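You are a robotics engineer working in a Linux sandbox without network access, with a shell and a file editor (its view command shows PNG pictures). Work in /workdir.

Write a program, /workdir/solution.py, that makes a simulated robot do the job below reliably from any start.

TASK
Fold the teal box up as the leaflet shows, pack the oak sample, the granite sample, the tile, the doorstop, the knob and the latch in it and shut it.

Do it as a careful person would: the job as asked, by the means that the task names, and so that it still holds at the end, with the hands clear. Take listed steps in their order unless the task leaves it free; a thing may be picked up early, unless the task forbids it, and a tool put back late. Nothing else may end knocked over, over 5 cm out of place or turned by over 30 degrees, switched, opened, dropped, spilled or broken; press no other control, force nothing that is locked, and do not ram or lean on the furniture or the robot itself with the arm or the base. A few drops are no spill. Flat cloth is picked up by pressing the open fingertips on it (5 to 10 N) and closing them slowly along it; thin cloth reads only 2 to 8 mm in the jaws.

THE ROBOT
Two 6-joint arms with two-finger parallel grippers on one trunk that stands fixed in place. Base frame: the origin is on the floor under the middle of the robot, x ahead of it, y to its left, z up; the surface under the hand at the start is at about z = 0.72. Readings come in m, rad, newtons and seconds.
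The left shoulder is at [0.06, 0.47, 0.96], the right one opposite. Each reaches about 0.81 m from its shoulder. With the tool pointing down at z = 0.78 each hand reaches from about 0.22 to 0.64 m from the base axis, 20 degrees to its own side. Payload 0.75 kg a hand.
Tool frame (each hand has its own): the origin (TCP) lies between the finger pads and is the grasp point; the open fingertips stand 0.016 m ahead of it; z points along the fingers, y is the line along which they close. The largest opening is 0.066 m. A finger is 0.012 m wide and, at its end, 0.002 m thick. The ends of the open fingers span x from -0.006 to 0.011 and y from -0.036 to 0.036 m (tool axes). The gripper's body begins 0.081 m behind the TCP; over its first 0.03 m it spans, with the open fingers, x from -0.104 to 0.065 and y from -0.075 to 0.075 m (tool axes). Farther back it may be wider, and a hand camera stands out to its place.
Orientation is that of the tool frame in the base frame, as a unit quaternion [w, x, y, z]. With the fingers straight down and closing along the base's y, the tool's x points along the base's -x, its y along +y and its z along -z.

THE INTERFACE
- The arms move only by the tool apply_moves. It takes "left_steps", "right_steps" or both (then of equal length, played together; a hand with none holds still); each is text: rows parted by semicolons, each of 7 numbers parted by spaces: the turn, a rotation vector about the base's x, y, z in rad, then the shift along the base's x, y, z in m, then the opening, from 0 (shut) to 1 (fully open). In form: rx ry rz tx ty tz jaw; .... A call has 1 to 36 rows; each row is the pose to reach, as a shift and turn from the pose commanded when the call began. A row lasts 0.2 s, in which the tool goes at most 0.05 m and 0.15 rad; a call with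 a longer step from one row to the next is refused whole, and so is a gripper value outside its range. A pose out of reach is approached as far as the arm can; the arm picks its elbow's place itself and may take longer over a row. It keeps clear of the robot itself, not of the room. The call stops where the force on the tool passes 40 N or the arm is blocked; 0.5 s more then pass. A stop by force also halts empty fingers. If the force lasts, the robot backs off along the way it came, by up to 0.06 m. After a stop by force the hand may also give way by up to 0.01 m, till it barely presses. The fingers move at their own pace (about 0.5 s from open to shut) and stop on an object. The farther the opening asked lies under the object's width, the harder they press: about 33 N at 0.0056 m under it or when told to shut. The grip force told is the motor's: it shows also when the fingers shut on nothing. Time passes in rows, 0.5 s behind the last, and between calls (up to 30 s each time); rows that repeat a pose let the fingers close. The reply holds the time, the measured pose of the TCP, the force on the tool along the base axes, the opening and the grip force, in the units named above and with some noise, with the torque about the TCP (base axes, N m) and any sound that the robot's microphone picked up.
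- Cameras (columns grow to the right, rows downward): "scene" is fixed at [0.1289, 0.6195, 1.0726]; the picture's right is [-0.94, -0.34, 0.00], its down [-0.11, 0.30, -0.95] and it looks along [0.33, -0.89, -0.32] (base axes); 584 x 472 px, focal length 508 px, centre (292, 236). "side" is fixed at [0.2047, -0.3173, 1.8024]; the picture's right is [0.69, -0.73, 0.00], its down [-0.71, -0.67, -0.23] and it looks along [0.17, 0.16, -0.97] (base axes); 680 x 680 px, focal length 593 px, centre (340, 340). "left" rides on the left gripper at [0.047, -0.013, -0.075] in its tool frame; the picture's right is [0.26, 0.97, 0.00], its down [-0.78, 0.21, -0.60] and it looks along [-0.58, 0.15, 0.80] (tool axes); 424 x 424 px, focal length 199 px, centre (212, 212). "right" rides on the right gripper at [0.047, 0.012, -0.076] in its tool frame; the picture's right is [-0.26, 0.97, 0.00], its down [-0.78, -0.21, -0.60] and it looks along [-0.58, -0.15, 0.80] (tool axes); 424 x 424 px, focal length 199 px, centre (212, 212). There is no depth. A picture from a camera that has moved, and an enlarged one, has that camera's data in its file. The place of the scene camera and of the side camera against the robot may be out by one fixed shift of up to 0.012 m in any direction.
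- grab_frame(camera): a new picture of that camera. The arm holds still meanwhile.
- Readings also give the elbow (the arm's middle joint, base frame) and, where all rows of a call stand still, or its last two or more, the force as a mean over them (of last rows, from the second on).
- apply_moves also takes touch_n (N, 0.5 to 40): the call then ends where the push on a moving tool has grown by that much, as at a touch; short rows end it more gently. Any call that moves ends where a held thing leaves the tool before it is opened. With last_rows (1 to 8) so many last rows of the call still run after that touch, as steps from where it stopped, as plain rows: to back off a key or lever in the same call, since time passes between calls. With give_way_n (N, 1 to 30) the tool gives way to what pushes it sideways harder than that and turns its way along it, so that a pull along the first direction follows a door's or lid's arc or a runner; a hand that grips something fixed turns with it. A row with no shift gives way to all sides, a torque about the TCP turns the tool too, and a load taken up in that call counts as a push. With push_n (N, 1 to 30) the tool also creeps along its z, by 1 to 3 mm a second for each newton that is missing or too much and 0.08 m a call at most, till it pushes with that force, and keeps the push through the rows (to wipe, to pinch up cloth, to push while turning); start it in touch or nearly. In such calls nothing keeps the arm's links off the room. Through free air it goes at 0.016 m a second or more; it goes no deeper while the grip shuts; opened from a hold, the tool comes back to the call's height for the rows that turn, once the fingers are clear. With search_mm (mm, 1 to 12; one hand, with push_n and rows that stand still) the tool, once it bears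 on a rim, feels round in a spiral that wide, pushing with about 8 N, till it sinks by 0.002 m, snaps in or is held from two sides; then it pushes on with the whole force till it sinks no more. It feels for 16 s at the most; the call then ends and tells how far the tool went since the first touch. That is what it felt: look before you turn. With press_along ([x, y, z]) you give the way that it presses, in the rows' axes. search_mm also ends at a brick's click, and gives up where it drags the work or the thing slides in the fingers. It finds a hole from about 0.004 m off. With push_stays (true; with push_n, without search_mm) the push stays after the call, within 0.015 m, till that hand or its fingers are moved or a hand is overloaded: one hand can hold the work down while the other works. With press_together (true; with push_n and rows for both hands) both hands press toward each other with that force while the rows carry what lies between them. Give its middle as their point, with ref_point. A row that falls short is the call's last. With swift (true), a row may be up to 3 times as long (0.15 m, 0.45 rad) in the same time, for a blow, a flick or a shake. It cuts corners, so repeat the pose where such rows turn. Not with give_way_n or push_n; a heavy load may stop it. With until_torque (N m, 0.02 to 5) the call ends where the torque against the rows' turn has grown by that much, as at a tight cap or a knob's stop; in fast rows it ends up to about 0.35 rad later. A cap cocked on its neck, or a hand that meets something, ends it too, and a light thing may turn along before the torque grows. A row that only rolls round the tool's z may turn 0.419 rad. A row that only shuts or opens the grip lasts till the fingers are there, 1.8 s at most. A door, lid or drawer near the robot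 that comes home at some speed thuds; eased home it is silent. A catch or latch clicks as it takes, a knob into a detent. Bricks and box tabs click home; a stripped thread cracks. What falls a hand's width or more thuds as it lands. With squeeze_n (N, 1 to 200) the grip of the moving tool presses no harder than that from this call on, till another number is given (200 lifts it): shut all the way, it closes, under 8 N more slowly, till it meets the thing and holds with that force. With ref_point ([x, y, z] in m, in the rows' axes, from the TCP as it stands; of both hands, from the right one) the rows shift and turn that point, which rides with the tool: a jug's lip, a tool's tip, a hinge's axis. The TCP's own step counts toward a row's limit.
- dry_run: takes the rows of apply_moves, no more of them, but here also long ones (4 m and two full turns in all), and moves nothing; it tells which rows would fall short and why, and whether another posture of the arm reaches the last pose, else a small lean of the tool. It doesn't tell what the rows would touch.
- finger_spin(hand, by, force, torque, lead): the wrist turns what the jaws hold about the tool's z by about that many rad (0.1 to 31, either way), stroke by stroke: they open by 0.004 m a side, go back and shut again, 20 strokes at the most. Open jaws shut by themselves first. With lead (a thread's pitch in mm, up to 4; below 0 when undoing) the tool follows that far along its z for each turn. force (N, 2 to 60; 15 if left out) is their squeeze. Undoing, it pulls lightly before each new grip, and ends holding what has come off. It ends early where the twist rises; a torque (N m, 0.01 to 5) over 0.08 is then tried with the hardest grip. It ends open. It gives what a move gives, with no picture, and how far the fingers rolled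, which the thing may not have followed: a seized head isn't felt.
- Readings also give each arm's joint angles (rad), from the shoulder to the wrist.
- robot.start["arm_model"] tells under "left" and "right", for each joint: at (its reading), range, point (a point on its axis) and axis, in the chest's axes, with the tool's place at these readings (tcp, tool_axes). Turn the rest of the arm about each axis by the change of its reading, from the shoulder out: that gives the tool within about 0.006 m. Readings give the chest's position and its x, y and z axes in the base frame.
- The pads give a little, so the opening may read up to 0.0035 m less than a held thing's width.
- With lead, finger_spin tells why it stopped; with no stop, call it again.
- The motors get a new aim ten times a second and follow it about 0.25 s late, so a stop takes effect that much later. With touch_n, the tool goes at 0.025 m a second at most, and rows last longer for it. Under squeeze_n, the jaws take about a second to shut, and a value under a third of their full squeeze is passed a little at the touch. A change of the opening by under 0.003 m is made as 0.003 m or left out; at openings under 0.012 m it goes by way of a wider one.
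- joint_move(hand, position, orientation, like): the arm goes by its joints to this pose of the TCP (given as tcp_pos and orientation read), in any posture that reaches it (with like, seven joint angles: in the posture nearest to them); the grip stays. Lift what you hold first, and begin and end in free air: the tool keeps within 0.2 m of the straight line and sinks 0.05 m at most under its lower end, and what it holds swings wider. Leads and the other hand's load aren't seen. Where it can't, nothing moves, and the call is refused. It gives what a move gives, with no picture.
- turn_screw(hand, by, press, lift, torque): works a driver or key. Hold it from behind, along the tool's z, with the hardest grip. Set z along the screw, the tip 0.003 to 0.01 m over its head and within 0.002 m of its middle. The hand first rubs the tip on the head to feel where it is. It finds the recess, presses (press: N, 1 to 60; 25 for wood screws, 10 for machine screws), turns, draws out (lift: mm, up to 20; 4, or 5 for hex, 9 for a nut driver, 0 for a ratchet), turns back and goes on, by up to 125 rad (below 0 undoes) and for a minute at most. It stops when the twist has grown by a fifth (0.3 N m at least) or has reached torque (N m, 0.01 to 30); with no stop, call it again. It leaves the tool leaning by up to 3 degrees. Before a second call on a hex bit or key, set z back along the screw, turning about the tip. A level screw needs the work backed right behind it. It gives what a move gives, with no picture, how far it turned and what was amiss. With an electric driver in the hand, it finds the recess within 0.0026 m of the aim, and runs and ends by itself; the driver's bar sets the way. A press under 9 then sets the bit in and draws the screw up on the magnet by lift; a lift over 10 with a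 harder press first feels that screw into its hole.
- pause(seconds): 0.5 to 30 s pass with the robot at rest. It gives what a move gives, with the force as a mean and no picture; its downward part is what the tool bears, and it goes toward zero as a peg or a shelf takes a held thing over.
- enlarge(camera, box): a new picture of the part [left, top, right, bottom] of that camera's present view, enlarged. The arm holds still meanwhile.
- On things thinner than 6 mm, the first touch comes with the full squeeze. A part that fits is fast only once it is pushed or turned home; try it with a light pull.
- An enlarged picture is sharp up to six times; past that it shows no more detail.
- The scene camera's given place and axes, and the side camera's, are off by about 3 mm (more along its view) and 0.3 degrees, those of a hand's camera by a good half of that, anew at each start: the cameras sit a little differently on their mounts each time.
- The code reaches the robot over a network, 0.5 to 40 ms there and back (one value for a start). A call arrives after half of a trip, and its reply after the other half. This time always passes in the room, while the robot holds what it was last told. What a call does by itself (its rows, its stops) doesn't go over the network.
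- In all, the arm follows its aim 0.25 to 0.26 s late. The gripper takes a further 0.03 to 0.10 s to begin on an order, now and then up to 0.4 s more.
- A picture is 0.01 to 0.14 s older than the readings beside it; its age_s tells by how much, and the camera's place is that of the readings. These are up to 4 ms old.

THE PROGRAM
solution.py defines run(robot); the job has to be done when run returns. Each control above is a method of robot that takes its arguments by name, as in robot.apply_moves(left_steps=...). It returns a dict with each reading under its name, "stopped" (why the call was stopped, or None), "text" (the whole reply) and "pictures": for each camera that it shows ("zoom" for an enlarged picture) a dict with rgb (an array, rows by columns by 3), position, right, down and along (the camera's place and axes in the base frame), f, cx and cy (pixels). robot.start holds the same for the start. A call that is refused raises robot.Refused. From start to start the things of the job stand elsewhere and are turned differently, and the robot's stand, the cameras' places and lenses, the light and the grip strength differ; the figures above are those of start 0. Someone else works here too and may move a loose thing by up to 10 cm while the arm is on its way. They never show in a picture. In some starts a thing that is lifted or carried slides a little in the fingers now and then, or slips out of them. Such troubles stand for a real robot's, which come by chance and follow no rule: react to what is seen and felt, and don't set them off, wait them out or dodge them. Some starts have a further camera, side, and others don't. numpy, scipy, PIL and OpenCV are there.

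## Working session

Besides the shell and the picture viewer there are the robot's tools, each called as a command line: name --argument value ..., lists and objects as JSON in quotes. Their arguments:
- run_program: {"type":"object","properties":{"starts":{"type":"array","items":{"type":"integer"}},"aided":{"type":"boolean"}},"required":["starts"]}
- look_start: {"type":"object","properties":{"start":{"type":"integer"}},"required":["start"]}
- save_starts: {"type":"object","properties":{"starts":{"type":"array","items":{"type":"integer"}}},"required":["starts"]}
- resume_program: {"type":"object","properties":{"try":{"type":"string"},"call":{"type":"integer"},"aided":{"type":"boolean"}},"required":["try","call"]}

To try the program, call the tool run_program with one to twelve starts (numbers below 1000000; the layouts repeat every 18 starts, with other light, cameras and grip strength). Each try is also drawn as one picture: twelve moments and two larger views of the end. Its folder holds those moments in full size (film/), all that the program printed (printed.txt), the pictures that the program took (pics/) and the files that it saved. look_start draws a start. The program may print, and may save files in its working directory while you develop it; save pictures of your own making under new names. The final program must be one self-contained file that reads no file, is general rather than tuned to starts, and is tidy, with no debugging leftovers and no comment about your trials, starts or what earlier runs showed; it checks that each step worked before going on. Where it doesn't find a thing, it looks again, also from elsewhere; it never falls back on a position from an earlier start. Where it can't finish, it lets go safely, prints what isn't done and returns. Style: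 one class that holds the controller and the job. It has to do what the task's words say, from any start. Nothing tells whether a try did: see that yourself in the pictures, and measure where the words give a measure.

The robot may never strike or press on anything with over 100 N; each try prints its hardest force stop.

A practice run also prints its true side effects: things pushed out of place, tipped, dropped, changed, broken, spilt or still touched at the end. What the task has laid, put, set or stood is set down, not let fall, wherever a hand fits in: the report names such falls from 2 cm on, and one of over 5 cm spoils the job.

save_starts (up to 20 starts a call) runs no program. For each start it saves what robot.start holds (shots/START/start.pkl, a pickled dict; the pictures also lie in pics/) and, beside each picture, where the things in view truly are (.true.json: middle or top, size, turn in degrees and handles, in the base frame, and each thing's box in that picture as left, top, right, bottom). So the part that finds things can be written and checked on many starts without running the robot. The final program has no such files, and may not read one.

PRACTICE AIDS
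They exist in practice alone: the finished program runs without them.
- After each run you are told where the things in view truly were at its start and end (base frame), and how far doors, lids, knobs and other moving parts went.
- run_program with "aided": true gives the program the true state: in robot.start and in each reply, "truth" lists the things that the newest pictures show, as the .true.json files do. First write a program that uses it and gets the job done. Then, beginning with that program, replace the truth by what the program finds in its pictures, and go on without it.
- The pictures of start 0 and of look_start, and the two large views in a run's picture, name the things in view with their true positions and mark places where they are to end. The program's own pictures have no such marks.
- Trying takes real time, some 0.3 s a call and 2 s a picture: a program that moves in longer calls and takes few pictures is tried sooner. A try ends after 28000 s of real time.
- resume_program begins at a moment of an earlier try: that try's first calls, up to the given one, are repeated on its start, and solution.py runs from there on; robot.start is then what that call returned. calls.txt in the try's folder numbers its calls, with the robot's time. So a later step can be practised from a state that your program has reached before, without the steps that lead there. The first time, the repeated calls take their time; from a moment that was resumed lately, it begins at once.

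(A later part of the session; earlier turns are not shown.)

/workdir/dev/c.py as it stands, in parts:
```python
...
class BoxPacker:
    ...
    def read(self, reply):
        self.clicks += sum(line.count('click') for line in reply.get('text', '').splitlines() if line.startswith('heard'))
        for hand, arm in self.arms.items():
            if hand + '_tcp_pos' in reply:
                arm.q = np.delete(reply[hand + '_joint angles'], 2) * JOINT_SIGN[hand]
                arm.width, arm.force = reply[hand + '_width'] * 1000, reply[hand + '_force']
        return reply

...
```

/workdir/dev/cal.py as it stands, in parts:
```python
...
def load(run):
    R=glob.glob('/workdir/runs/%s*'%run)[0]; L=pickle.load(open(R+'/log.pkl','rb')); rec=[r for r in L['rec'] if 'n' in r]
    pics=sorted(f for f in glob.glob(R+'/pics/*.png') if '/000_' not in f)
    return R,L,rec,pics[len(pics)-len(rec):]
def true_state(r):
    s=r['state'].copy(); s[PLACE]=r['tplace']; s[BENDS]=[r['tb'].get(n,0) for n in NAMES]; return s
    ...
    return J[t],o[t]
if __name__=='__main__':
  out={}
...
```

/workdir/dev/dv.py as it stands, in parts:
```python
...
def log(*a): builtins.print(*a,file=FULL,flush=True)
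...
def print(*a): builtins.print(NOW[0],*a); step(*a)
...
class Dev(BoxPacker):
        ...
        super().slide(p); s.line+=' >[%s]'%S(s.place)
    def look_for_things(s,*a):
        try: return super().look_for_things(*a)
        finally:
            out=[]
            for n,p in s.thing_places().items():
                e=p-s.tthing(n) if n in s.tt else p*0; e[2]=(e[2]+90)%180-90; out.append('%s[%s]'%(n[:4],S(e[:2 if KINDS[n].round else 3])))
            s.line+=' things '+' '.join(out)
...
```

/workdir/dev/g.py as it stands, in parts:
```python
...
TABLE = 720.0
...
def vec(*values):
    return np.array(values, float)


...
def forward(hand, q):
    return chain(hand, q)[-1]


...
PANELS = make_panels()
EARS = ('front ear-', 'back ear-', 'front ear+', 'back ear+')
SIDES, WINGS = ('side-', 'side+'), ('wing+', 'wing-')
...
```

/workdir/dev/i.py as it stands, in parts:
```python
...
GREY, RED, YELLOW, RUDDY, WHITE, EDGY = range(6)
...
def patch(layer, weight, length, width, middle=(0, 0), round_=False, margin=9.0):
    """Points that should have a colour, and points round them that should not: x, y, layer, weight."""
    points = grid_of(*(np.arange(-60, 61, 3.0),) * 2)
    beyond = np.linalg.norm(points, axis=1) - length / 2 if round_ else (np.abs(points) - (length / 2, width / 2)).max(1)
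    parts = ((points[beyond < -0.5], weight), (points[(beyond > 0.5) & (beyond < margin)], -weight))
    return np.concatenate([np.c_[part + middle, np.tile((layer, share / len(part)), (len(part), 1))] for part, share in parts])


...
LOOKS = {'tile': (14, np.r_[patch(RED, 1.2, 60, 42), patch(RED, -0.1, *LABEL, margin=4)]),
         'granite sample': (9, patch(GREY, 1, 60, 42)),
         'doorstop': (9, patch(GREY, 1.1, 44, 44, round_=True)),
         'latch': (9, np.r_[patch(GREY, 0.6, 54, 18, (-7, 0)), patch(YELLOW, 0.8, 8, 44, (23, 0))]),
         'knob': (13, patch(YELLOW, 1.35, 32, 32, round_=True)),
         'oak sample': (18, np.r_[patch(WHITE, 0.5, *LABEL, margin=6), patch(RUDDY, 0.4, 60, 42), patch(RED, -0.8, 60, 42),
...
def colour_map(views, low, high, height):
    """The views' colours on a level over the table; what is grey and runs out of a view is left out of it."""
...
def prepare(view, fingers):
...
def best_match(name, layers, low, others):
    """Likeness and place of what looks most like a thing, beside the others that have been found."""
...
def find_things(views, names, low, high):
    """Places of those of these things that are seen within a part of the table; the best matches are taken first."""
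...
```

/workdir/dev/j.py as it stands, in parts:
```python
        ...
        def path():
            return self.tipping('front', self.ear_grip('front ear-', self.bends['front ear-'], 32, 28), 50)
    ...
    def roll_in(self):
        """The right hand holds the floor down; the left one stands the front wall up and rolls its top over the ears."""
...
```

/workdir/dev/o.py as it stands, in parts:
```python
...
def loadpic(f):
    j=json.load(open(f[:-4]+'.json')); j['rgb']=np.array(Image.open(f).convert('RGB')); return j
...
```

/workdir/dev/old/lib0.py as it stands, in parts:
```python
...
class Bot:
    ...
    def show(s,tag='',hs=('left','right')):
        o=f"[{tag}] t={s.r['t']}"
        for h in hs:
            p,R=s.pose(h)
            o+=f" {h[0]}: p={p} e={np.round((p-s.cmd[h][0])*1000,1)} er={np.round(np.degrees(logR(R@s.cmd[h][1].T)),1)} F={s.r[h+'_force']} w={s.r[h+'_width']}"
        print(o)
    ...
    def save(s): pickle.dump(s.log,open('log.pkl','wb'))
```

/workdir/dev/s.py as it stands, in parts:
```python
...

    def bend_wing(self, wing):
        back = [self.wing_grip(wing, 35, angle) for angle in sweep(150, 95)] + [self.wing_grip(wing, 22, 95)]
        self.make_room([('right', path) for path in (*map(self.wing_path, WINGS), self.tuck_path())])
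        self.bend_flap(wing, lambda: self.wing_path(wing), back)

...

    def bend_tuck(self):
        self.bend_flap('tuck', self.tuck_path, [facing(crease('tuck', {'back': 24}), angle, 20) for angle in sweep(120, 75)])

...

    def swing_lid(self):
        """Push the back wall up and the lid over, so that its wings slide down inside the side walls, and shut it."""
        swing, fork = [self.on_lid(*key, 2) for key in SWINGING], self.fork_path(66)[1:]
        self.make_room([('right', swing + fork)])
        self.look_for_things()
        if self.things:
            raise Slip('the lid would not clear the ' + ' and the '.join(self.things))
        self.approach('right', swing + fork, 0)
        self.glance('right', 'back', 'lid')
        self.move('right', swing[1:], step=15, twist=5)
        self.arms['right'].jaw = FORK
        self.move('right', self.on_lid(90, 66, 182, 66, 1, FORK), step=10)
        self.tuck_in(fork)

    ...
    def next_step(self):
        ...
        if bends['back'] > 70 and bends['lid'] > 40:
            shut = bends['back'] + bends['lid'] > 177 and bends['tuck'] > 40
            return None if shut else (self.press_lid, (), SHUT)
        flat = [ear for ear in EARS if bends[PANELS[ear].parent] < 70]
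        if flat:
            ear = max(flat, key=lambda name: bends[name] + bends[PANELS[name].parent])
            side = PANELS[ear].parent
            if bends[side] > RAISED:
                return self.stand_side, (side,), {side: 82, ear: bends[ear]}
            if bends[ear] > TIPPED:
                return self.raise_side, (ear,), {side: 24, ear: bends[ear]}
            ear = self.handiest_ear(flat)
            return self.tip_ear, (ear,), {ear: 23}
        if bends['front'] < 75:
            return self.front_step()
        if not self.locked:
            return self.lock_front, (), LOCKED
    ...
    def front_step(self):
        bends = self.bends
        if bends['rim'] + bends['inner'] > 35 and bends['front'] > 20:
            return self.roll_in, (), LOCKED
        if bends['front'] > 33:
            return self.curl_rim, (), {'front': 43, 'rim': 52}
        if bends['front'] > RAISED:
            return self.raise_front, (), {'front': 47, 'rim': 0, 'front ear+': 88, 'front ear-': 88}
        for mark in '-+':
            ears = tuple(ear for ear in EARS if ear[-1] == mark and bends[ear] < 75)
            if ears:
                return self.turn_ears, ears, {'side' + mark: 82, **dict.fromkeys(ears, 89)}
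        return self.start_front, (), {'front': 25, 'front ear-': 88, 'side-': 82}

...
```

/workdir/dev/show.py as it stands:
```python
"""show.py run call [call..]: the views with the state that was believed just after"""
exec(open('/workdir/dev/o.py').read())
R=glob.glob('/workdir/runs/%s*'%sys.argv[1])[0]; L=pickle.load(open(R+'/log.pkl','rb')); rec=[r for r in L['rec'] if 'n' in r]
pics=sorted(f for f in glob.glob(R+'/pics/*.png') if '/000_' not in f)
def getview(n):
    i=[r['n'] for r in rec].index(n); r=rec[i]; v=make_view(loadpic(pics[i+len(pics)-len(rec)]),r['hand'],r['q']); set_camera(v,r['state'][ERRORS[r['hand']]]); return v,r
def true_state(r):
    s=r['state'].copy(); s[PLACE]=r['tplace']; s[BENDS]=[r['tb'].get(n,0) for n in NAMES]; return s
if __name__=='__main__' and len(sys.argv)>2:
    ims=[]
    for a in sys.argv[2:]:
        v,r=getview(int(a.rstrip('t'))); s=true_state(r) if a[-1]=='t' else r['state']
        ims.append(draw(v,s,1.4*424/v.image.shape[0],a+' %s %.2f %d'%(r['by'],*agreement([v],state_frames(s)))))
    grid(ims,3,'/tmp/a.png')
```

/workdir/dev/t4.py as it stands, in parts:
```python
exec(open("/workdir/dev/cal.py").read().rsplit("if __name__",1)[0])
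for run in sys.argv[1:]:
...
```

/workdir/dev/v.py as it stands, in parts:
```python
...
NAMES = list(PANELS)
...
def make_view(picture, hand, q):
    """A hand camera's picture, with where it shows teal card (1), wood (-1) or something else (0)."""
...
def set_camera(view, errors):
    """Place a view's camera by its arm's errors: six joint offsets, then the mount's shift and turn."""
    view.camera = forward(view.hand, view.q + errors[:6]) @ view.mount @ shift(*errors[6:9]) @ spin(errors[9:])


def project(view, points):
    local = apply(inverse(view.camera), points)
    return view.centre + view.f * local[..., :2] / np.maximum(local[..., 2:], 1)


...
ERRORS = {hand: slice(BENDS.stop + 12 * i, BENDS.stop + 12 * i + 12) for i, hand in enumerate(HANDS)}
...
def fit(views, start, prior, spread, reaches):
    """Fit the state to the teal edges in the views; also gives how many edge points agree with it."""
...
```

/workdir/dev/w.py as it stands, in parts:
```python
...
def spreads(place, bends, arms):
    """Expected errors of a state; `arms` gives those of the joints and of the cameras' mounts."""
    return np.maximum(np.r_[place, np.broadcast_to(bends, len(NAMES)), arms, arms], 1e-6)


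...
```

View /tmp/a.png

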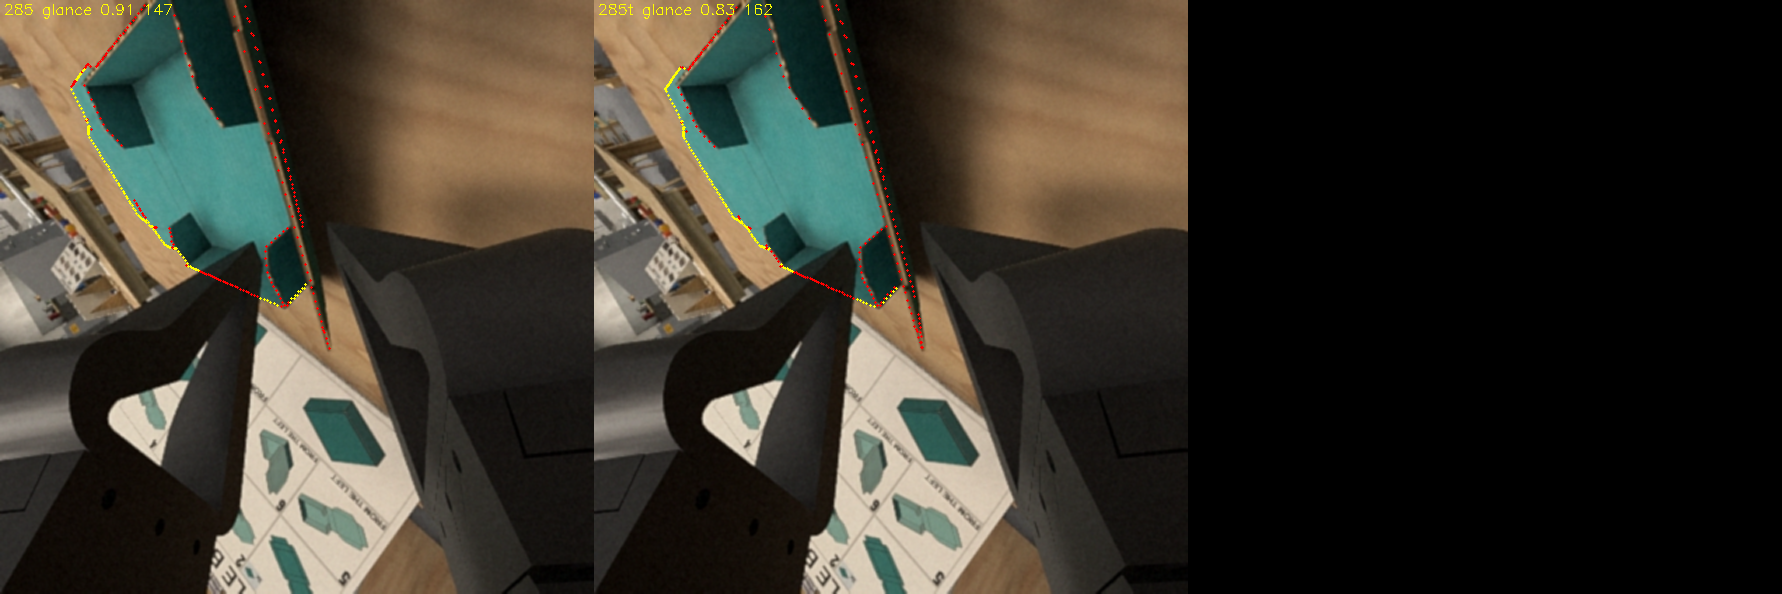

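```bash
cd /workdir/dev && cat > t5.py <<'EOF'
exec(open("/workdir/dev/cal.py").read().rsplit("if __name__",1)[0])
import re,os
rows=[]
for R in sorted(glob.glob('/workdir/runs/05[2-9]*')+glob.glob('/workdir/runs/06*')):
    if not os.path.exists(R+'/log.pkl') or not os.path.exists(R+'/full.txt'): continue
    run=os.path.basename(R); R,L,rec,pics=load(run)
    steps=[(int(m[1]),m[2],m[3]) for m in re.finditer(r'^== (\d+) (\w+) (\S*)',open(R+'/full.txt').read(),re.M)]
    for r,f in zip(rec,pics):
        if r['by']!='glance': continue
        st=[s for s in steps if s[0]<r['n']][-1]
        names={'curl_rim':['front'],'raise_front':['front'],'roll_in':['front','rim'],'stand_side':list(SIDES),'turn_ears':[*EARS,*SIDES],'start_front':['front ear-','side-'],'bend_wing':['back','lid',*WINGS],'bend_tuck':['back','lid','tuck'],'swing_lid':['back','lid']}.get(st[1])
        if not names: continue
        v=make_view(loadpic(f),r['hand'],r['q']); g=r['state']; t=true_state(r)
        def go(k):
            s=fit([v],g,g,spreads((1.5,1.5,.4),[k if n in names else .7*(n!='floor') for n in NAMES],np.zeros(12)),(8,5,3,2,2))[0]; return s
        ix=[3+NAMES.index(n) for n in names]; out=[np.abs(s-t)[ix].max() for s in (g,go(4),go(2),go(1),go(.5))]
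        rows.append((st[1],out))
        if max(out[:2])>5.5: print(run,r['n'],st[1],st[2],np.round(out,0))
for n in sorted({r[0] for r in rows}):
    a=np.array([r[1] for r in rows if r[0]==n]); print(n,len(a),'mean',a.mean(0).round(1),'max',a.max(0).round(0))
EOF
python3 t5.py 2>&1 | tail -50
```

```text
052_start6 376 roll_in  [15. 14. 14. 15. 15.]
052_start6 467 roll_in  [39. 39. 39. 39. 39.]
053_start6 684 swing_lid  [7. 7. 7. 7. 7.]
056_start12 319 roll_in  [26. 30. 27. 27. 26.]
056_start12 345 roll_in  [27. 26. 26. 26. 27.]
056_start12 362 roll_in  [19. 18. 19. 19. 19.]
056_start3 374 roll_in  [16. 14. 16. 16. 16.]
056_start3 447 roll_in  [14. 11. 14. 14. 14.]
056_start3 476 roll_in  [25. 25. 25. 25. 25.]
057_start3 380 roll_in  [15. 12. 14. 15. 15.]
057_start3 620 swing_lid  [13. 13. 13. 13. 13.]
058_start3 254 turn_ears fe+,be+ [3. 6. 3. 3. 3.]
058_start3 401 roll_in  [9. 9. 9. 9. 9.]
058_start3 722 bend_tuck  [6. 4. 5. 6. 6.]
058_start3 764 bend_wing w+ [7. 3. 4. 5. 6.]
058_start3 827 swing_lid  [12. 14. 12. 12. 12.]
058_start3 857 bend_wing w+ [9. 9. 9. 9. 9.]
058_start3 872 bend_wing w+ [6. 5. 6. 7. 7.]
060_start5 614 bend_tuck  [6. 7. 6. 6. 6.]
062_start5 616 bend_tuck  [5. 6. 6. 5. 5.]
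064_start0 285 curl_rim  [ 1. 10.  1.  1.  1.]
064_start0 337 roll_in  [63. 63. 63. 63. 63.]
064_start0 358 roll_in  [64. 62. 63. 63. 64.]
064_start0 397 roll_in  [48. 44. 47. 48. 48.]
064_start0 438 roll_in  [52. 52. 52. 52. 52.]
064_start0 482 roll_in  [54. 54. 54. 54. 54.]
064_start0 536 roll_in  [28. 27. 28. 28. 28.]
064_start0 679 roll_in  [5. 6. 6. 5. 5.]
064_start10 344 roll_in  [7. 5. 6. 7. 7.]
064_start10 361 roll_in  [8. 5. 7. 8. 8.]
064_start10 381 roll_in  [8. 8. 8. 8. 8.]
064_start10 408 roll_in  [17. 17. 17. 17. 17.]
064_start10 430 roll_in  [17. 16. 17. 17. 17.]
bend_tuck 8 mean [4.5 4.1 4.  4.2 4.2] max [6. 7. 6. 6. 6.]
bend_wing 30 mean [3.6 3.5 3.5 3.5 3.6] max [9. 9. 9. 9. 9.]
curl_rim 12 mean [1.4 2.1 1.4 1.3 1.3] max [ 3. 10.  3.  3.  3.]
raise_front 17 mean [0.4 0.6 0.6 0.5 0.4] max [1. 1. 1. 1. 1.]
roll_in 44 mean [14.  13.6 14.  14.  14. ] max [64. 63. 63. 63. 64.]
stand_side 19 mean [0.8 1.4 1.1 0.9 0.8] max [2. 5. 4. 2. 2.]
start_front 11 mean [2.3 1.8 1.8 2.  2.2] max [3. 3. 3. 3. 3.]
swing_lid 23 mean [3.4 3.5 3.6 3.6 3.5] max [13. 14. 13. 13. 13.]
turn_ears 52 mean [2.1 2.3 2.1 2.  2.1] max [4. 6. 4. 4. 4.]
```

```bash
cd /workdir/dev && grep -h "roll_in " ../runs/05[2-9]*/full.txt ../runs/06*/full.txt | grep "|" | sed 's/([^)]*)//g' | cut -c1-170 | head -30; ./fl 064_start10 "405 roll" "462 start" 150 | sed -n '14,60p'
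```

```text
324 roll_in  w1.9 >[350 -120 -8] w20.5  | fe- 89 front 52 rim 59 inner 36
368 roll_in  w8.4  | s- 88 front 90 rim 70 inner 108 s+ 88
427 roll_in  w8.1  | front 90 rim 78 inner 101
458 roll_in  <click, click> w8.1  | 
324 roll_in  w1.9 >[350 -120 -8] w15.4 <click, click> w8.1 | s- 89 front 90 rim 81 inner 98 s+ 89
302 roll_in  w1.9  | s- 53
315 roll_in  w1.9 >[310 -160 0]   | s- 66
353 roll_in   | 
370 roll_in   | 
324 roll_in  w2.1 >[340 -120 -8]  w22.9  | front 52 rim 57 inner 36
367 roll_in  w11.8  | front 90 rim 70 inner 106 s- 88 s+ 88
439 roll_in  w13.3  | 
467 roll_in  w11.7  | front 90 rim 70 inner 106 s- 88 s+ 88
317 roll_in  w1.9 >[340 -120 -8]  w8.1 | s- 89 front 90 rim 80 inner 100 s+ 89
324 roll_in  w1.9 >[340 -100 -8]   | front 52 rim 57 inner 28
372 roll_in  w8.4 w8.4 <click, click> w8.4  | front 90 rim 80 inner 99 s- 89 s+ 89
322 roll_in  knob:l[3 -0] w30.7 door:l[-2 -2] w42.4 oak :l[-1 -2 1] w41.1 things oak [-1 0 1] gran[2 -3 0] tile[0 0 1] door[0 0] knob[1 1] latc[3 -3 1] | 
383 roll_in  oak :l[-1 -2 2] w41.1 w1.8 >[330 -120 0] w14.8 w16.1 w8.8 w8.8 <click, click> | s- 89 front 90 inner 98 rim 81 s+ 89
351 roll_in  w1.9 >[340 -100 -8]   | front 50 rim 59 fe- 94 fe+ 94 s+ 83
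392 roll_in  w8.5 w8.5 w8.4  | front 90 rim 79 fe- 90 inner 100 s- 89 fe+ 90 s+ 89
361 roll_in  w1.9 >[340 -100 -8]  w9.7 w8.9 w8.9 w8.9 <click, click> | front 90 rim 80 inner 99 s+ 89 s- 89
296 roll_in  tile:l[0 0 -0] w41.3 door:l[0 0] w42.7 w1.9 >[340 -100 -8]  w9.5 w8.9 w8.1  | front 52 rim 32 inner 73
388 roll_in  w8.6 w8.6 w8.1  | 
427 roll_in  w9.7 w8.6 w8.6 w8.6 w8.1  | 
473 roll_in  w40.0 w42.7 w42.1 w41.0 w40.8 w40.5 w40.5 w40.2  | rim 12 fe- 95 inner 61 fe+ 95
526 roll_in  w39.2 w41.3 w41.0 w40.8 w40.5 w40.5 w40.2 w40.0  | 
580 roll_in  w37.8 w38.6 w38.3 w38.1 w37.8 w37.8 w37.5 w37.5  | 
630 roll_in  w25.9 w22.1 w8.4 w8.4 w8.1  | rim 32 fe- 88 inner 74 fe+ 88
670 roll_in  w8.1 w8.1 w8.1  | 
341 roll_in  w2.0 >[290 -140 0]  w2.0 >[290 -140 0]  w20.8  | fe- 90 front 52 rim 60 inner 33
431 l move w49.8 e[3 1 0] F[-3 5 3] box[7 -2 0 0] front 56
432 l move w50.0 e[4 1 -0] F[-3 7 1] box[7 -2 0 0] fe- 91 front 86 rim 56 fe+ 94
433 l move w47.5 e[3 1 -2] F[-3 6 3] box[7 -2 0 0] fe- 93
434 l move w47.5 e[5 1 0] F[-2 6 4] box[7 -2 0 0] fe- 98 front 90 inner 42 fe+ 100
435 l move w44.5 e[3 4 -5] F[-3 6 3] box[7 -2 0 0] fe- 89 front 87 rim 80 inner 47 fe+ 89
436 l move w40.3 e[2 2 -4] F[-3 6 4] box[7 -2 0 0] rim 87 inner 54
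STOP stopped in row 3 (left hand): the held thing left the tool; the commanded pose is now the measured one
437 l move w28.3 e[0 0 0] F[-2 2 1] box[7 -1 0 0] front 90 rim 97 inner 58
438 r move w0.0 e[1 2 2] F[1 3 4] box[7 -2 0 0] 
439 r move w0.0 e[0 1 1] F[4 5 11] box[7 -2 0 0] 
440 r move w0.0 e[0 0 1] F[2 6 19] box[7 -3 0 0] 
441 l move w23.0 e[2 -1 -1] F[9 -17 -11] box[6 -3 0 0] front 89 rim 92 inner 69
442 l move w15.5 e[2 -2 -3] F[9 -17 -11] box[6 -3 0 0] rim 76 inner 94
443 l jaws 0 w13.0 e[1 -1 -3] F[6 -14 -11] box[6 -3 0 0] rim 72 inner 101
444 l jaws 18 w18.0 e[4 -4 10] F[3 -6 -3] box[6 -3 0 0] 
445 l move w19.5 e[8 -2 13] F[-7 17 5] box[6 -3 0 0] fe- 91 front 90 rim 70 inner 103 fe+ 91
446 l jaws 0 w10.7 e[10 0 13] F[-2 10 10] box[7 -5 0 0] inner 108
447 l move w9.0 e[9 -3 12] F[6 -8 -6] box[7 -5 0 0] inner 111
448 l jaws 0 w9.0 e[9 -2 11] F[5 -6 -7] box[7 -5 0 0] 
449 l jaws 0 w9.0 e[9 -2 11] F[4 -7 -8] box[7 -5 0 0] 
450 l jaws 0 soft w9.7 e[8 -2 11] F[5 -7 -5] box[7 -5 0 0] 
! heard: click, click
451 l move w9.5 e[8 -2 10] F[-3 8 10] box[7 -5 0 0] rim 80 inner 100
452 l jaws 24 soft w24.5 e[4 -3 4] F[1 -2 2] box[7 -5 0 0] 
453 l move w24.5 e[6 -7 16] F[0 -1 -3] box[7 -5 0 0] s- 89 s+ 89
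454 r move w0.0 e[1 -1 3] F[2 0 -3] box[5 -8 0 0] 
462 survey at[299 -144 0] by[-1 -4 -0] err[-5.6 3.6 0.1] agree[0.98 0.99] be- 92/90 fe+ 92/90 be+ 94/90
405 roll_in  w2.0 >[300 -140 0] (421 err[-6 5 0] rim 77/60 inner 16/33 a[0.99 0.99]) w13.0 w10.7 w9.0 w9.0 <click, click> (462 err[-6 4 0]  a[0.98 0.9
== 462 start_back 
```

```bash
cd /workdir/dev && python3 - <<'EOF'
import glob,re
for f in sorted(glob.glob('../runs/0[56]*/full.txt')):
    t=open(f).read()
    for m in re.finditer(r'^== (\d+) roll_in(.*?)(?=^== |\Z)',t,re.S|re.M):
        b=m[2]; L=re.findall(r'l move w2[34]\.\d e\[([^\]]*)\] F\[([^\]]*)\]',b)
        st=[re.search(r'row (\d+)',x)[1]+('F' if 'force' in x else '') for x in re.findall(r'STOP.*',b)]
        at=re.findall(r'STOP.*\n.* l \w+ (?:\d+ )?(w\S+) e\S+ \S+ \S+ (F\[[^\]]*\])',b)
        if L: print(f.split('/')[2],m[1],st,at,L[-1])
EOF
```

```text
053_start6 324 [] [] ('-3 -1 -3', '-3 3 -1')
056_start3 324 [] [] ('-5 -6 4', '0 -3 27')
056_start3 367 [] [] ('-3 -2 -5', '-4 5 -4')
057_start3 372 [] [] ('1 -2 0', '0 0 -3')
058_start1 383 ['3'] [('w38.7', 'F[1 -2 3]')] ('1 -10 18', '0 0 -3')
058_start3 392 ['3'] [('w29.0', 'F[3 -2 0]')] ('4 -7 13', '0 -1 -3')
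060_start5 361 ['3'] [('w28.9', 'F[-3 4 1]')] ('6 -7 15', '1 -1 -4')
064_start0 296 ['3'] [('w38.6', 'F[1 -1 5]')] ('6 -7 15', '0 1 -4')
064_start0 388 ['3'] [('w19.2', 'F[2 -3 0]')] ('5 -8 14', '2 -1 -3')
064_start0 427 ['3'] [('w38.9', 'F[3 -4 1]')] ('7 -7 17', '-1 -1 -3')
064_start0 473 ['3', '4'] [('w40.8', 'F[2 -1 1]'), ('w24.6', 'F[4 -4 1]')] ('3 -5 15', '1 -1 -2')
064_start0 630 [] [] ('1 -1 3', '0 0 -2')
064_start0 670 [] [] ('3 -1 3', '0 -1 -3')
064_start10 341 ['3', '1F'] [('w30.0', 'F[0 0 1]')] ('6 -5 7', '1 -2 -2')
064_start10 405 ['3'] [('w28.3', 'F[-2 2 1]')] ('6 -7 16', '0 -1 -3')
064_start2 415 ['3'] [('w8.4', 'F[0 0 1]')] ('8 -6 15', '-1 0 -3')
```

```bash
cd /workdir/dev && ./fl 064_start10 "577 pack" "END" 200 | head -30; python3 - <<'EOF'
import pickle,glob
L=pickle.load(open(glob.glob('../runs/064_start10')[0]+'/log.pkl','rb'))
print([(r['n'],r['by'][:5],r['hand'][0]) for r in L['rec'] if r.get('n',0)>575])
EOF
```

```text
== 577 pack 
pack did not work: the latch is not where it was
582 l move w66.0 e[-1 -4 4] F[5 -6 -3] box[5 -5 0 0] 
587 survey at[311 -60 8] by[-1 0 -0] err[-6.5 3.9 0.0] agree[0.95 0.95] be- 92/90 be+ 94/90 tuck -3/0
577 pack  (587 err[-7 4 0]  a[0.95 0.95]) things latc[1 4 2] oak [-5 4 2] knob[-5 4] tile[-5 3 1] door[-4 4] gran[-5 1 1] | 
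Not done (not to be seen: latch): the box is not shut; not packed: oak sample, latch.
END calls 623 t 1167 cpu 80 {'gran': '-49 -58 12', 'tile': '48 46 12', 'door': '49 -62 14', 'knob': '55 -13 14'} front 90 back 16 lid -3 tuck 0 w+ 0 w- 0
[(581, 'spot', 'l'), (586, 'surve', 'r'), (587, 'close', 'l'), (590, 'look_', 'r'), (592, 'look_', 'r'), (595, 'look_', 'l'), (597, 'look_', 'l'), (599, 'look_', 'l'), (601, 'look_', 'l'), (603, 'look_', 'l'), (606, 'look_', 'r'), (608, 'look_', 'r'), (610, 'look_', 'r'), (613, 'look_', 'l'), (615, 'look_', 'l'), (617, 'look_', 'l'), (619, 'look_', 'l'), (622, 'look_', 'r')]
```

```bash
cd /workdir/dev && cat > t6.py <<'EOF'
import sys; A=sys.argv[1:]; sys.argv=sys.argv[:2]
exec(open('/workdir/dev/show.py').read())
name=A[1].replace('_',' '); ims=[]
for n in map(int,A[2:]):
    v,r=getview(n); prepare(v,L['fingers'][r['hand']]); t=r['tt'][name]
    m=colour_map([v],t[:2]-62,t[:2]+62,LOOKS[name][0]); sc,p=best_match(name,m,t[:2]-62,{})
    print(n,'%.2f'%sc,(p-t).round(1))
    im=np.clip(v.image,0,255).astype('u1'); im[v.known<.5]=im[v.known<.5]//2+np.array((0,0,110),'u1'); px=project(v,vec(*t[:2],TABLE+10)); cv2.circle(im,px.astype(int),3,(255,0,0),-1); ims.append(im)
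from PIL import Image; Image.fromarray(np.hstack(ims)).save('/tmp/a.png')
EOF
python3 t6.py 064_start10 latch 581 599 603 619
```

```text
581 0.50 [ 0.5  5.2 17.5]
599 0.62 [1.6 3.6 1.3]
603 0.81 [-0.5  3.4  1.6]
619 0.76 [1.6 2.3 1.7]
```

View /tmp/a.png

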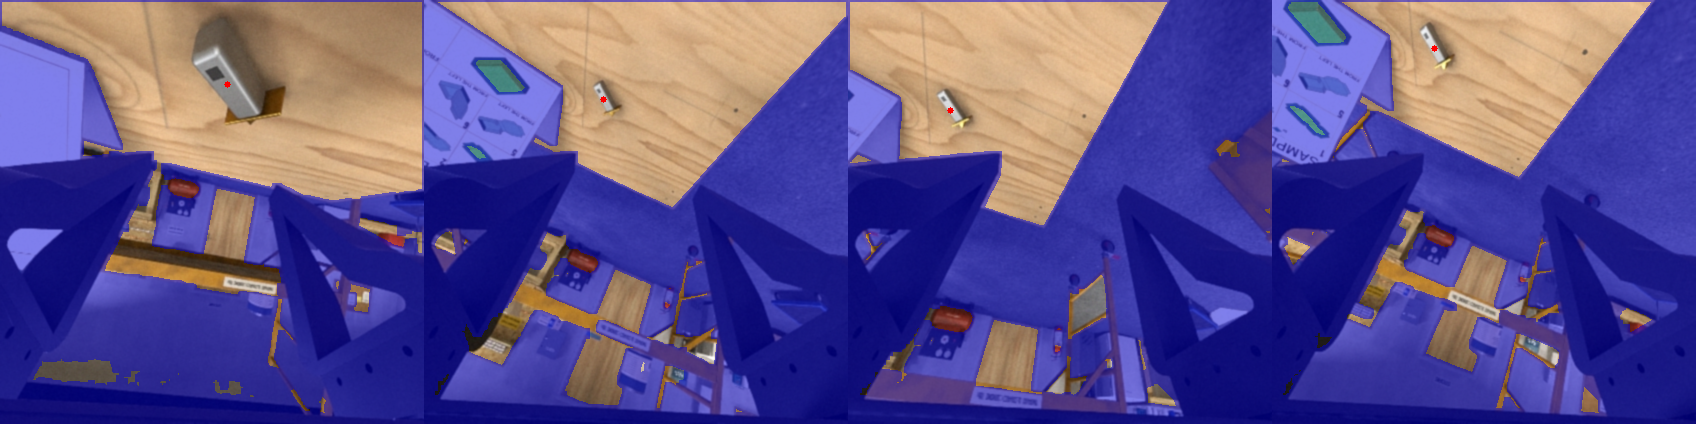

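```bash
cd /workdir/dev && cat > t7.py <<'EOF'
import sys; A=sys.argv[1:]; sys.argv=sys.argv[:2]
exec(open('/workdir/dev/show.py').read())
name='latch'; vs=[]
for n in (590,592,595,597,599,601,603,606,608,610,613,615,617,619,622):
    v,r=getview(n); prepare(v,L['fingers'][r['hand']]); t=r['tt'][name]; vs.append(v)
    m=colour_map(vs,t[:2]-62,t[:2]+62,9); sc,p=best_match(name,m,t[:2]-62,{})
    m1=colour_map([v],t[:2]-62,t[:2]+62,9); s1,p1=best_match(name,m1,t[:2]-62,{})
    print(n,r['hand'],'single %.2f fused %.2f'%(s1,sc),(p-t).round(1))
    if n in(599,610,622):
        lo,hi=vec(150,-450),vec(800,520); f=find_things(vs,LOOKS,lo,hi); M=colour_map(vs,lo,hi,9); print('   ',list(f),best_match(name,M,lo,{k:x for k,x in f.items() if k!=name}))
from PIL import Image
v,r=getview(581); prepare(v,L['fingers']['left']); m1=colour_map([v],t[:2]-62,t[:2]+62,9)
c=lambda m:(np.dstack([m[YELLOW],m[GREY],m[WHITE]])*255).clip(0,255).astype('u1')
a=c(M); Image.fromarray(np.hstack([a,cv2.resize(np.vstack([c(m),c(m1)]),(a.shape[0]//2,a.shape[0]),interpolation=0)])).save('/tmp/a.png')
EOF
python3 t7.py 064_start10
```

```text
590 right single 0.56 fused 0.56 [-1.3  7.5 -0.1]
592 right single 0.56 fused 0.57 [-1.6  7.6 -0. ]
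595 left single 0.55 fused 0.47 [ -9.6  -2.2 179.2]
597 left single 0.00 fused 0.47 [ -9.6  -2.2 179.2]
599 left single 0.62 fused 0.51 [0.6 5.  0.9]
    ['knob', 'doorstop', 'tile', 'granite sample', 'oak sample'] (np.float64(0.5140883083803954), array([638.6,  97. ,  44.9]))
601 left single 0.00 fused 0.51 [0.6 5.  0.9]
603 left single 0.81 fused 0.62 [-0.3  4.   1.2]
606 right single 0.00 fused 0.62 [-0.3  4.   1.2]
608 right single 0.00 fused 0.62 [-0.3  4.   1.2]
610 right single 0.75 fused 0.59 [-0.5  4.3  1.5]
    ['knob', 'doorstop', 'tile', 'granite sample', 'oak sample'] (np.float64(0.591544895344968), array([637.5,  96.3,  45.5]))
613 left single 0.55 fused 0.58 [-0.3  4.3  1.1]
615 left single 0.55 fused 0.57 [0.1 4.3 1. ]
617 left single 0.57 fused 0.57 [0.3 4.2 1.3]
619 left single 0.76 fused 0.59 [0.4 3.7 1.3]
622 right single 0.00 fused 0.58 [0.3 3.9 1.2]
    ['knob', 'tile', 'doorstop', 'granite sample', 'oak sample'] (np.float64(0.5842383932949027), array([638.3,  95.9,  45.2]))
```

View /tmp/a.png

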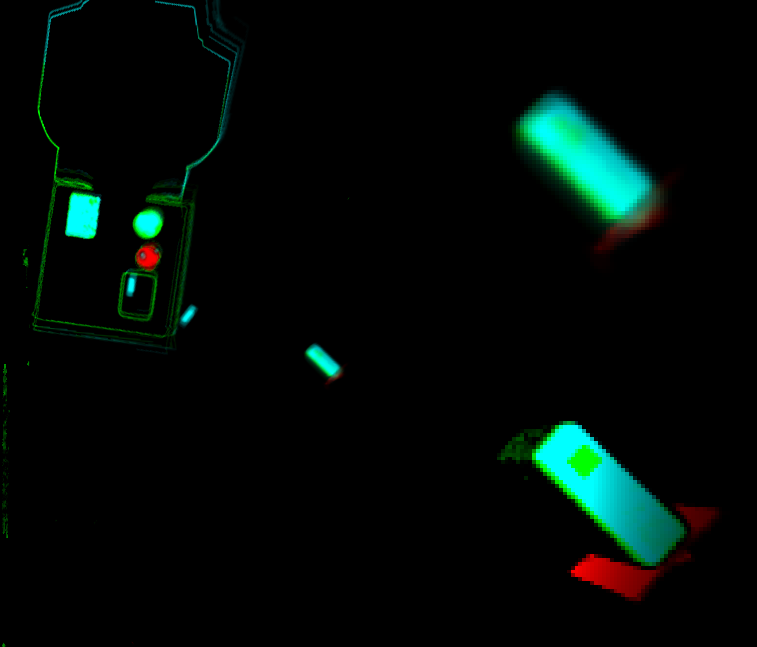

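```bash
cd /workdir/dev && cat > t8.py <<'EOF'
exec(open("/workdir/dev/cal.py").read().rsplit("if __name__",1)[0])
import os
def variants(a,b,m): return (9, np.r_[patch(GREY, a, 54, 18, (-7, 0)), patch(YELLOW, b, 8, 44, (23, 0),margin=m)])
V=[variants(.6,.8,9),variants(.95,.35,9),variants(1.0,.25,9)]
for R in sorted(glob.glob('/workdir/runs/05[2-9]*')+glob.glob('/workdir/runs/06*')):
    if not os.path.exists(R+'/log.pkl'): continue
    run=os.path.basename(R); R,L,rec,pics=load(run); group=[]
    def mk(r,f):
        v=make_view(loadpic(f),r['hand'],r['q']); e=r['state'][ERRORS[r['hand']]]; set_camera(v,e); return prepare(v,L['fingers'][r['hand']])
    def show(tag,vs,lo,hi,t,others):
        m=colour_map(vs,lo,hi,9); out=[]
        for var in V:
            LOOKS['latch']=var; sc,p=best_match('latch',m,lo,others); e=p-t; e[2]=(e[2]+180)%360-180
            fs=best_match('latch',m,lo,{**others,'latch':t})[0] if tag=='look' else 0
            out.append('%.2f/%.2f[%s]'%(sc,fs,' '.join('%.0f'%x for x in e)))
        print(run,r['n'],tag,*out)
    for i,(r,f) in enumerate(zip(rec,pics)):
        if 'latch' not in r['tt']: continue
        t=r['tt']['latch']
        if r['by']=='spot':
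            tips=forward(r['hand'],r['q'])[:2,3]
            if min(r['tt'],key=lambda n:np.linalg.norm(r['tt'][n][:2]-tips))=='latch': show('spot',[mk(r,f)],t[:2]-62,t[:2]+62,t,{})
        if r['by']=='look_for_things':
            group.append(mk(r,f))
            if i+1==len(rec) or rec[i+1]['by']!=r['by']:
                show('look',group,vec(150,-450),vec(800,520),t,{n:p for n,p in r['tt'].items() if n!='latch'}); group=[]
EOF
python3 t8.py
```

```text
053_start6 436 look 0.90/0.38[1 0 0] 1.05/0.60[2 0 -0] 1.06/0.63[3 0 -0]
053_start6 460 spot 1.10/0.00[-1 -0 0] 1.14/0.00[-0 0 0] 1.12/0.00[-0 0 -0]
053_start6 501 look 0.97/0.46[4 -4 1] 1.08/0.66[4 -5 1] 1.08/0.68[4 -6 1]
053_start6 584 look 1.01/0.47[4 -3 0] 1.11/0.63[4 -3 1] 1.11/0.66[4 -3 1]
056_start12 45 look 0.73/0.36[6 4 0] 1.00/0.56[5 4 1] 1.03/0.59[5 4 1]
056_start3 42 look 0.70/0.37[-7 1 0] 0.96/0.59[-6 -0 0] 0.99/0.62[-6 -0 0]
056_start6 43 look 0.83/0.32[-4 4 1] 1.01/0.50[-2 4 1] 1.03/0.53[-1 4 1]
056_start6 445 look 0.86/0.28[-3 4 1] 0.98/0.44[-2 4 1] 0.99/0.46[-2 4 1]
056_start6 473 look 0.85/0.24[-3 4 1] 0.98/0.38[-2 4 1] 0.99/0.40[-2 4 1]
056_start6 515 spot 1.10/0.00[-2 1 2] 1.12/0.00[-2 2 1] 1.10/0.00[-2 1 1]
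056_start6 541 look 0.88/0.29[-2 4 1] 0.98/0.46[-1 4 1] 0.99/0.48[-1 4 1]
056_start6 544 spot 1.04/0.00[-2 2 1] 1.09/0.00[-2 2 1] 1.08/0.00[-0 2 1]
056_start6 566 look 0.92/0.30[-3 5 1] 1.02/0.47[-2 4 1] 1.02/0.50[-2 4 1]
056_start6 569 spot 1.06/0.00[-2 2 2] 1.10/0.00[-2 2 1] 1.09/0.00[-1 2 1]
056_start6 591 look 0.85/0.30[-2 5 0] 0.97/0.47[-1 4 0] 0.98/0.49[-1 4 -0]
056_start6 594 spot 1.04/0.00[-2 2 2] 1.10/0.00[-2 2 2] 1.08/0.00[-1 2 1]
056_start6 618 look 0.87/0.38[-3 4 1] 1.00/0.60[-2 4 1] 1.01/0.63[-1 4 1]
057_start3 464 spot 0.84/0.00[-7 -1 -0] 1.03/0.00[-5 -3 -0] 1.06/0.00[-5 -3 -0]
058_start1 44 look 0.93/0.36[4 -4 -1] 1.03/0.57[4 -5 -0] 1.03/0.60[3 -5 -0]
058_start1 383 look 1.04/0.36[3 -3 1] 1.11/0.57[3 -4 0] 1.11/0.61[3 -4 1]
058_start1 546 look 0.65/0.34[2 -0 1] 0.80/0.54[2 -1 0] 0.81/0.57[2 -1 0]
058_start1 571 spot 0.97/0.00[-3 1 0] 1.09/0.00[-4 -1 0] 1.10/0.00[-4 -1 0]
058_start1 624 look 0.87/0.34[1 -3 1] 1.02/0.54[1 -3 0] 1.02/0.57[1 -3 0]
058_start3 42 look 0.70/0.37[-7 1 1] 0.95/0.58[-6 0 0] 0.98/0.61[-6 0 0]
058_start3 486 spot 0.92/0.00[-7 -0 -1] 1.06/0.00[-5 -2 -0] 1.08/0.00[-5 -3 -0]
058_start3 612 look 0.64/0.47[-9 -7 1] 0.81/0.59[-9 -7 2] 0.83/0.62[-9 -7 2]
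058_start3 643 look 0.95/0.45[-3 -5 1] 1.06/0.53[-3 -4 1] 1.06/0.56[-3 -4 1]
058_start3 661 look 0.65/0.48[-9 -7 1] 0.81/0.59[-9 -7 2] 0.83/0.63[-9 -7 2]
059_start1 44 look 0.92/0.36[4 -4 0] 1.03/0.56[4 -5 -0] 1.03/0.59[4 -6 -0]
059_start1 62 look 0.94/0.36[4 -4 1] 1.04/0.57[4 -5 -0] 1.04/0.60[4 -6 -0]
060_start5 42 look 0.68/0.36[4 4 1] 0.97/0.57[4 4 0] 1.01/0.60[4 4 0]
060_start5 474 spot 0.80/0.00[5 2 0] 1.03/0.00[4 2 0] 1.05/0.00[3 1 0]
064_start0 43 look 0.80/0.35[5 -2 -1] 0.97/0.58[6 -1 0] 0.99/0.62[6 -1 0]
064_start10 44 look 0.60/0.36[2 4 1] 0.87/0.57[2 4 -0] 0.91/0.60[2 4 -0]
064_start10 581 spot 0.50/0.00[1 5 18] 0.71/0.00[-6 -7 -180] 0.75/0.00[-6 -7 180]
064_start10 622 look 0.58/0.48[0 4 1] 0.81/0.51[0 4 -0] 0.83/0.54[1 4 -1]
064_start15 45 look 0.32/0.32[-30 284 27] 0.51/0.51[-30 285 27] 0.54/0.54[-29 272 -153]
064_start2 42 look 1.09/0.37[-0 -5 -1] 1.15/0.58[-0 -6 -0] 1.14/0.61[0 -6 -0]
064_start2 204 spot 1.04/0.00[-5 4 -0] 1.13/0.00[-2 2 0] 1.13/0.00[-2 2 0]
064_start2 588 spot 1.02/0.00[5 2 -1] 1.12/0.00[5 2 -0] 1.12/0.00[5 2 0]
064_start2 712 look 0.73/0.28[2 -1 -2] 0.94/0.45[3 0 -0] 0.97/0.47[3 1 0]
064_start2 726 look 0.72/0.53[2 -1 -1] 0.93/0.42[2 1 -0] 0.96/0.44[2 1 -0]
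```

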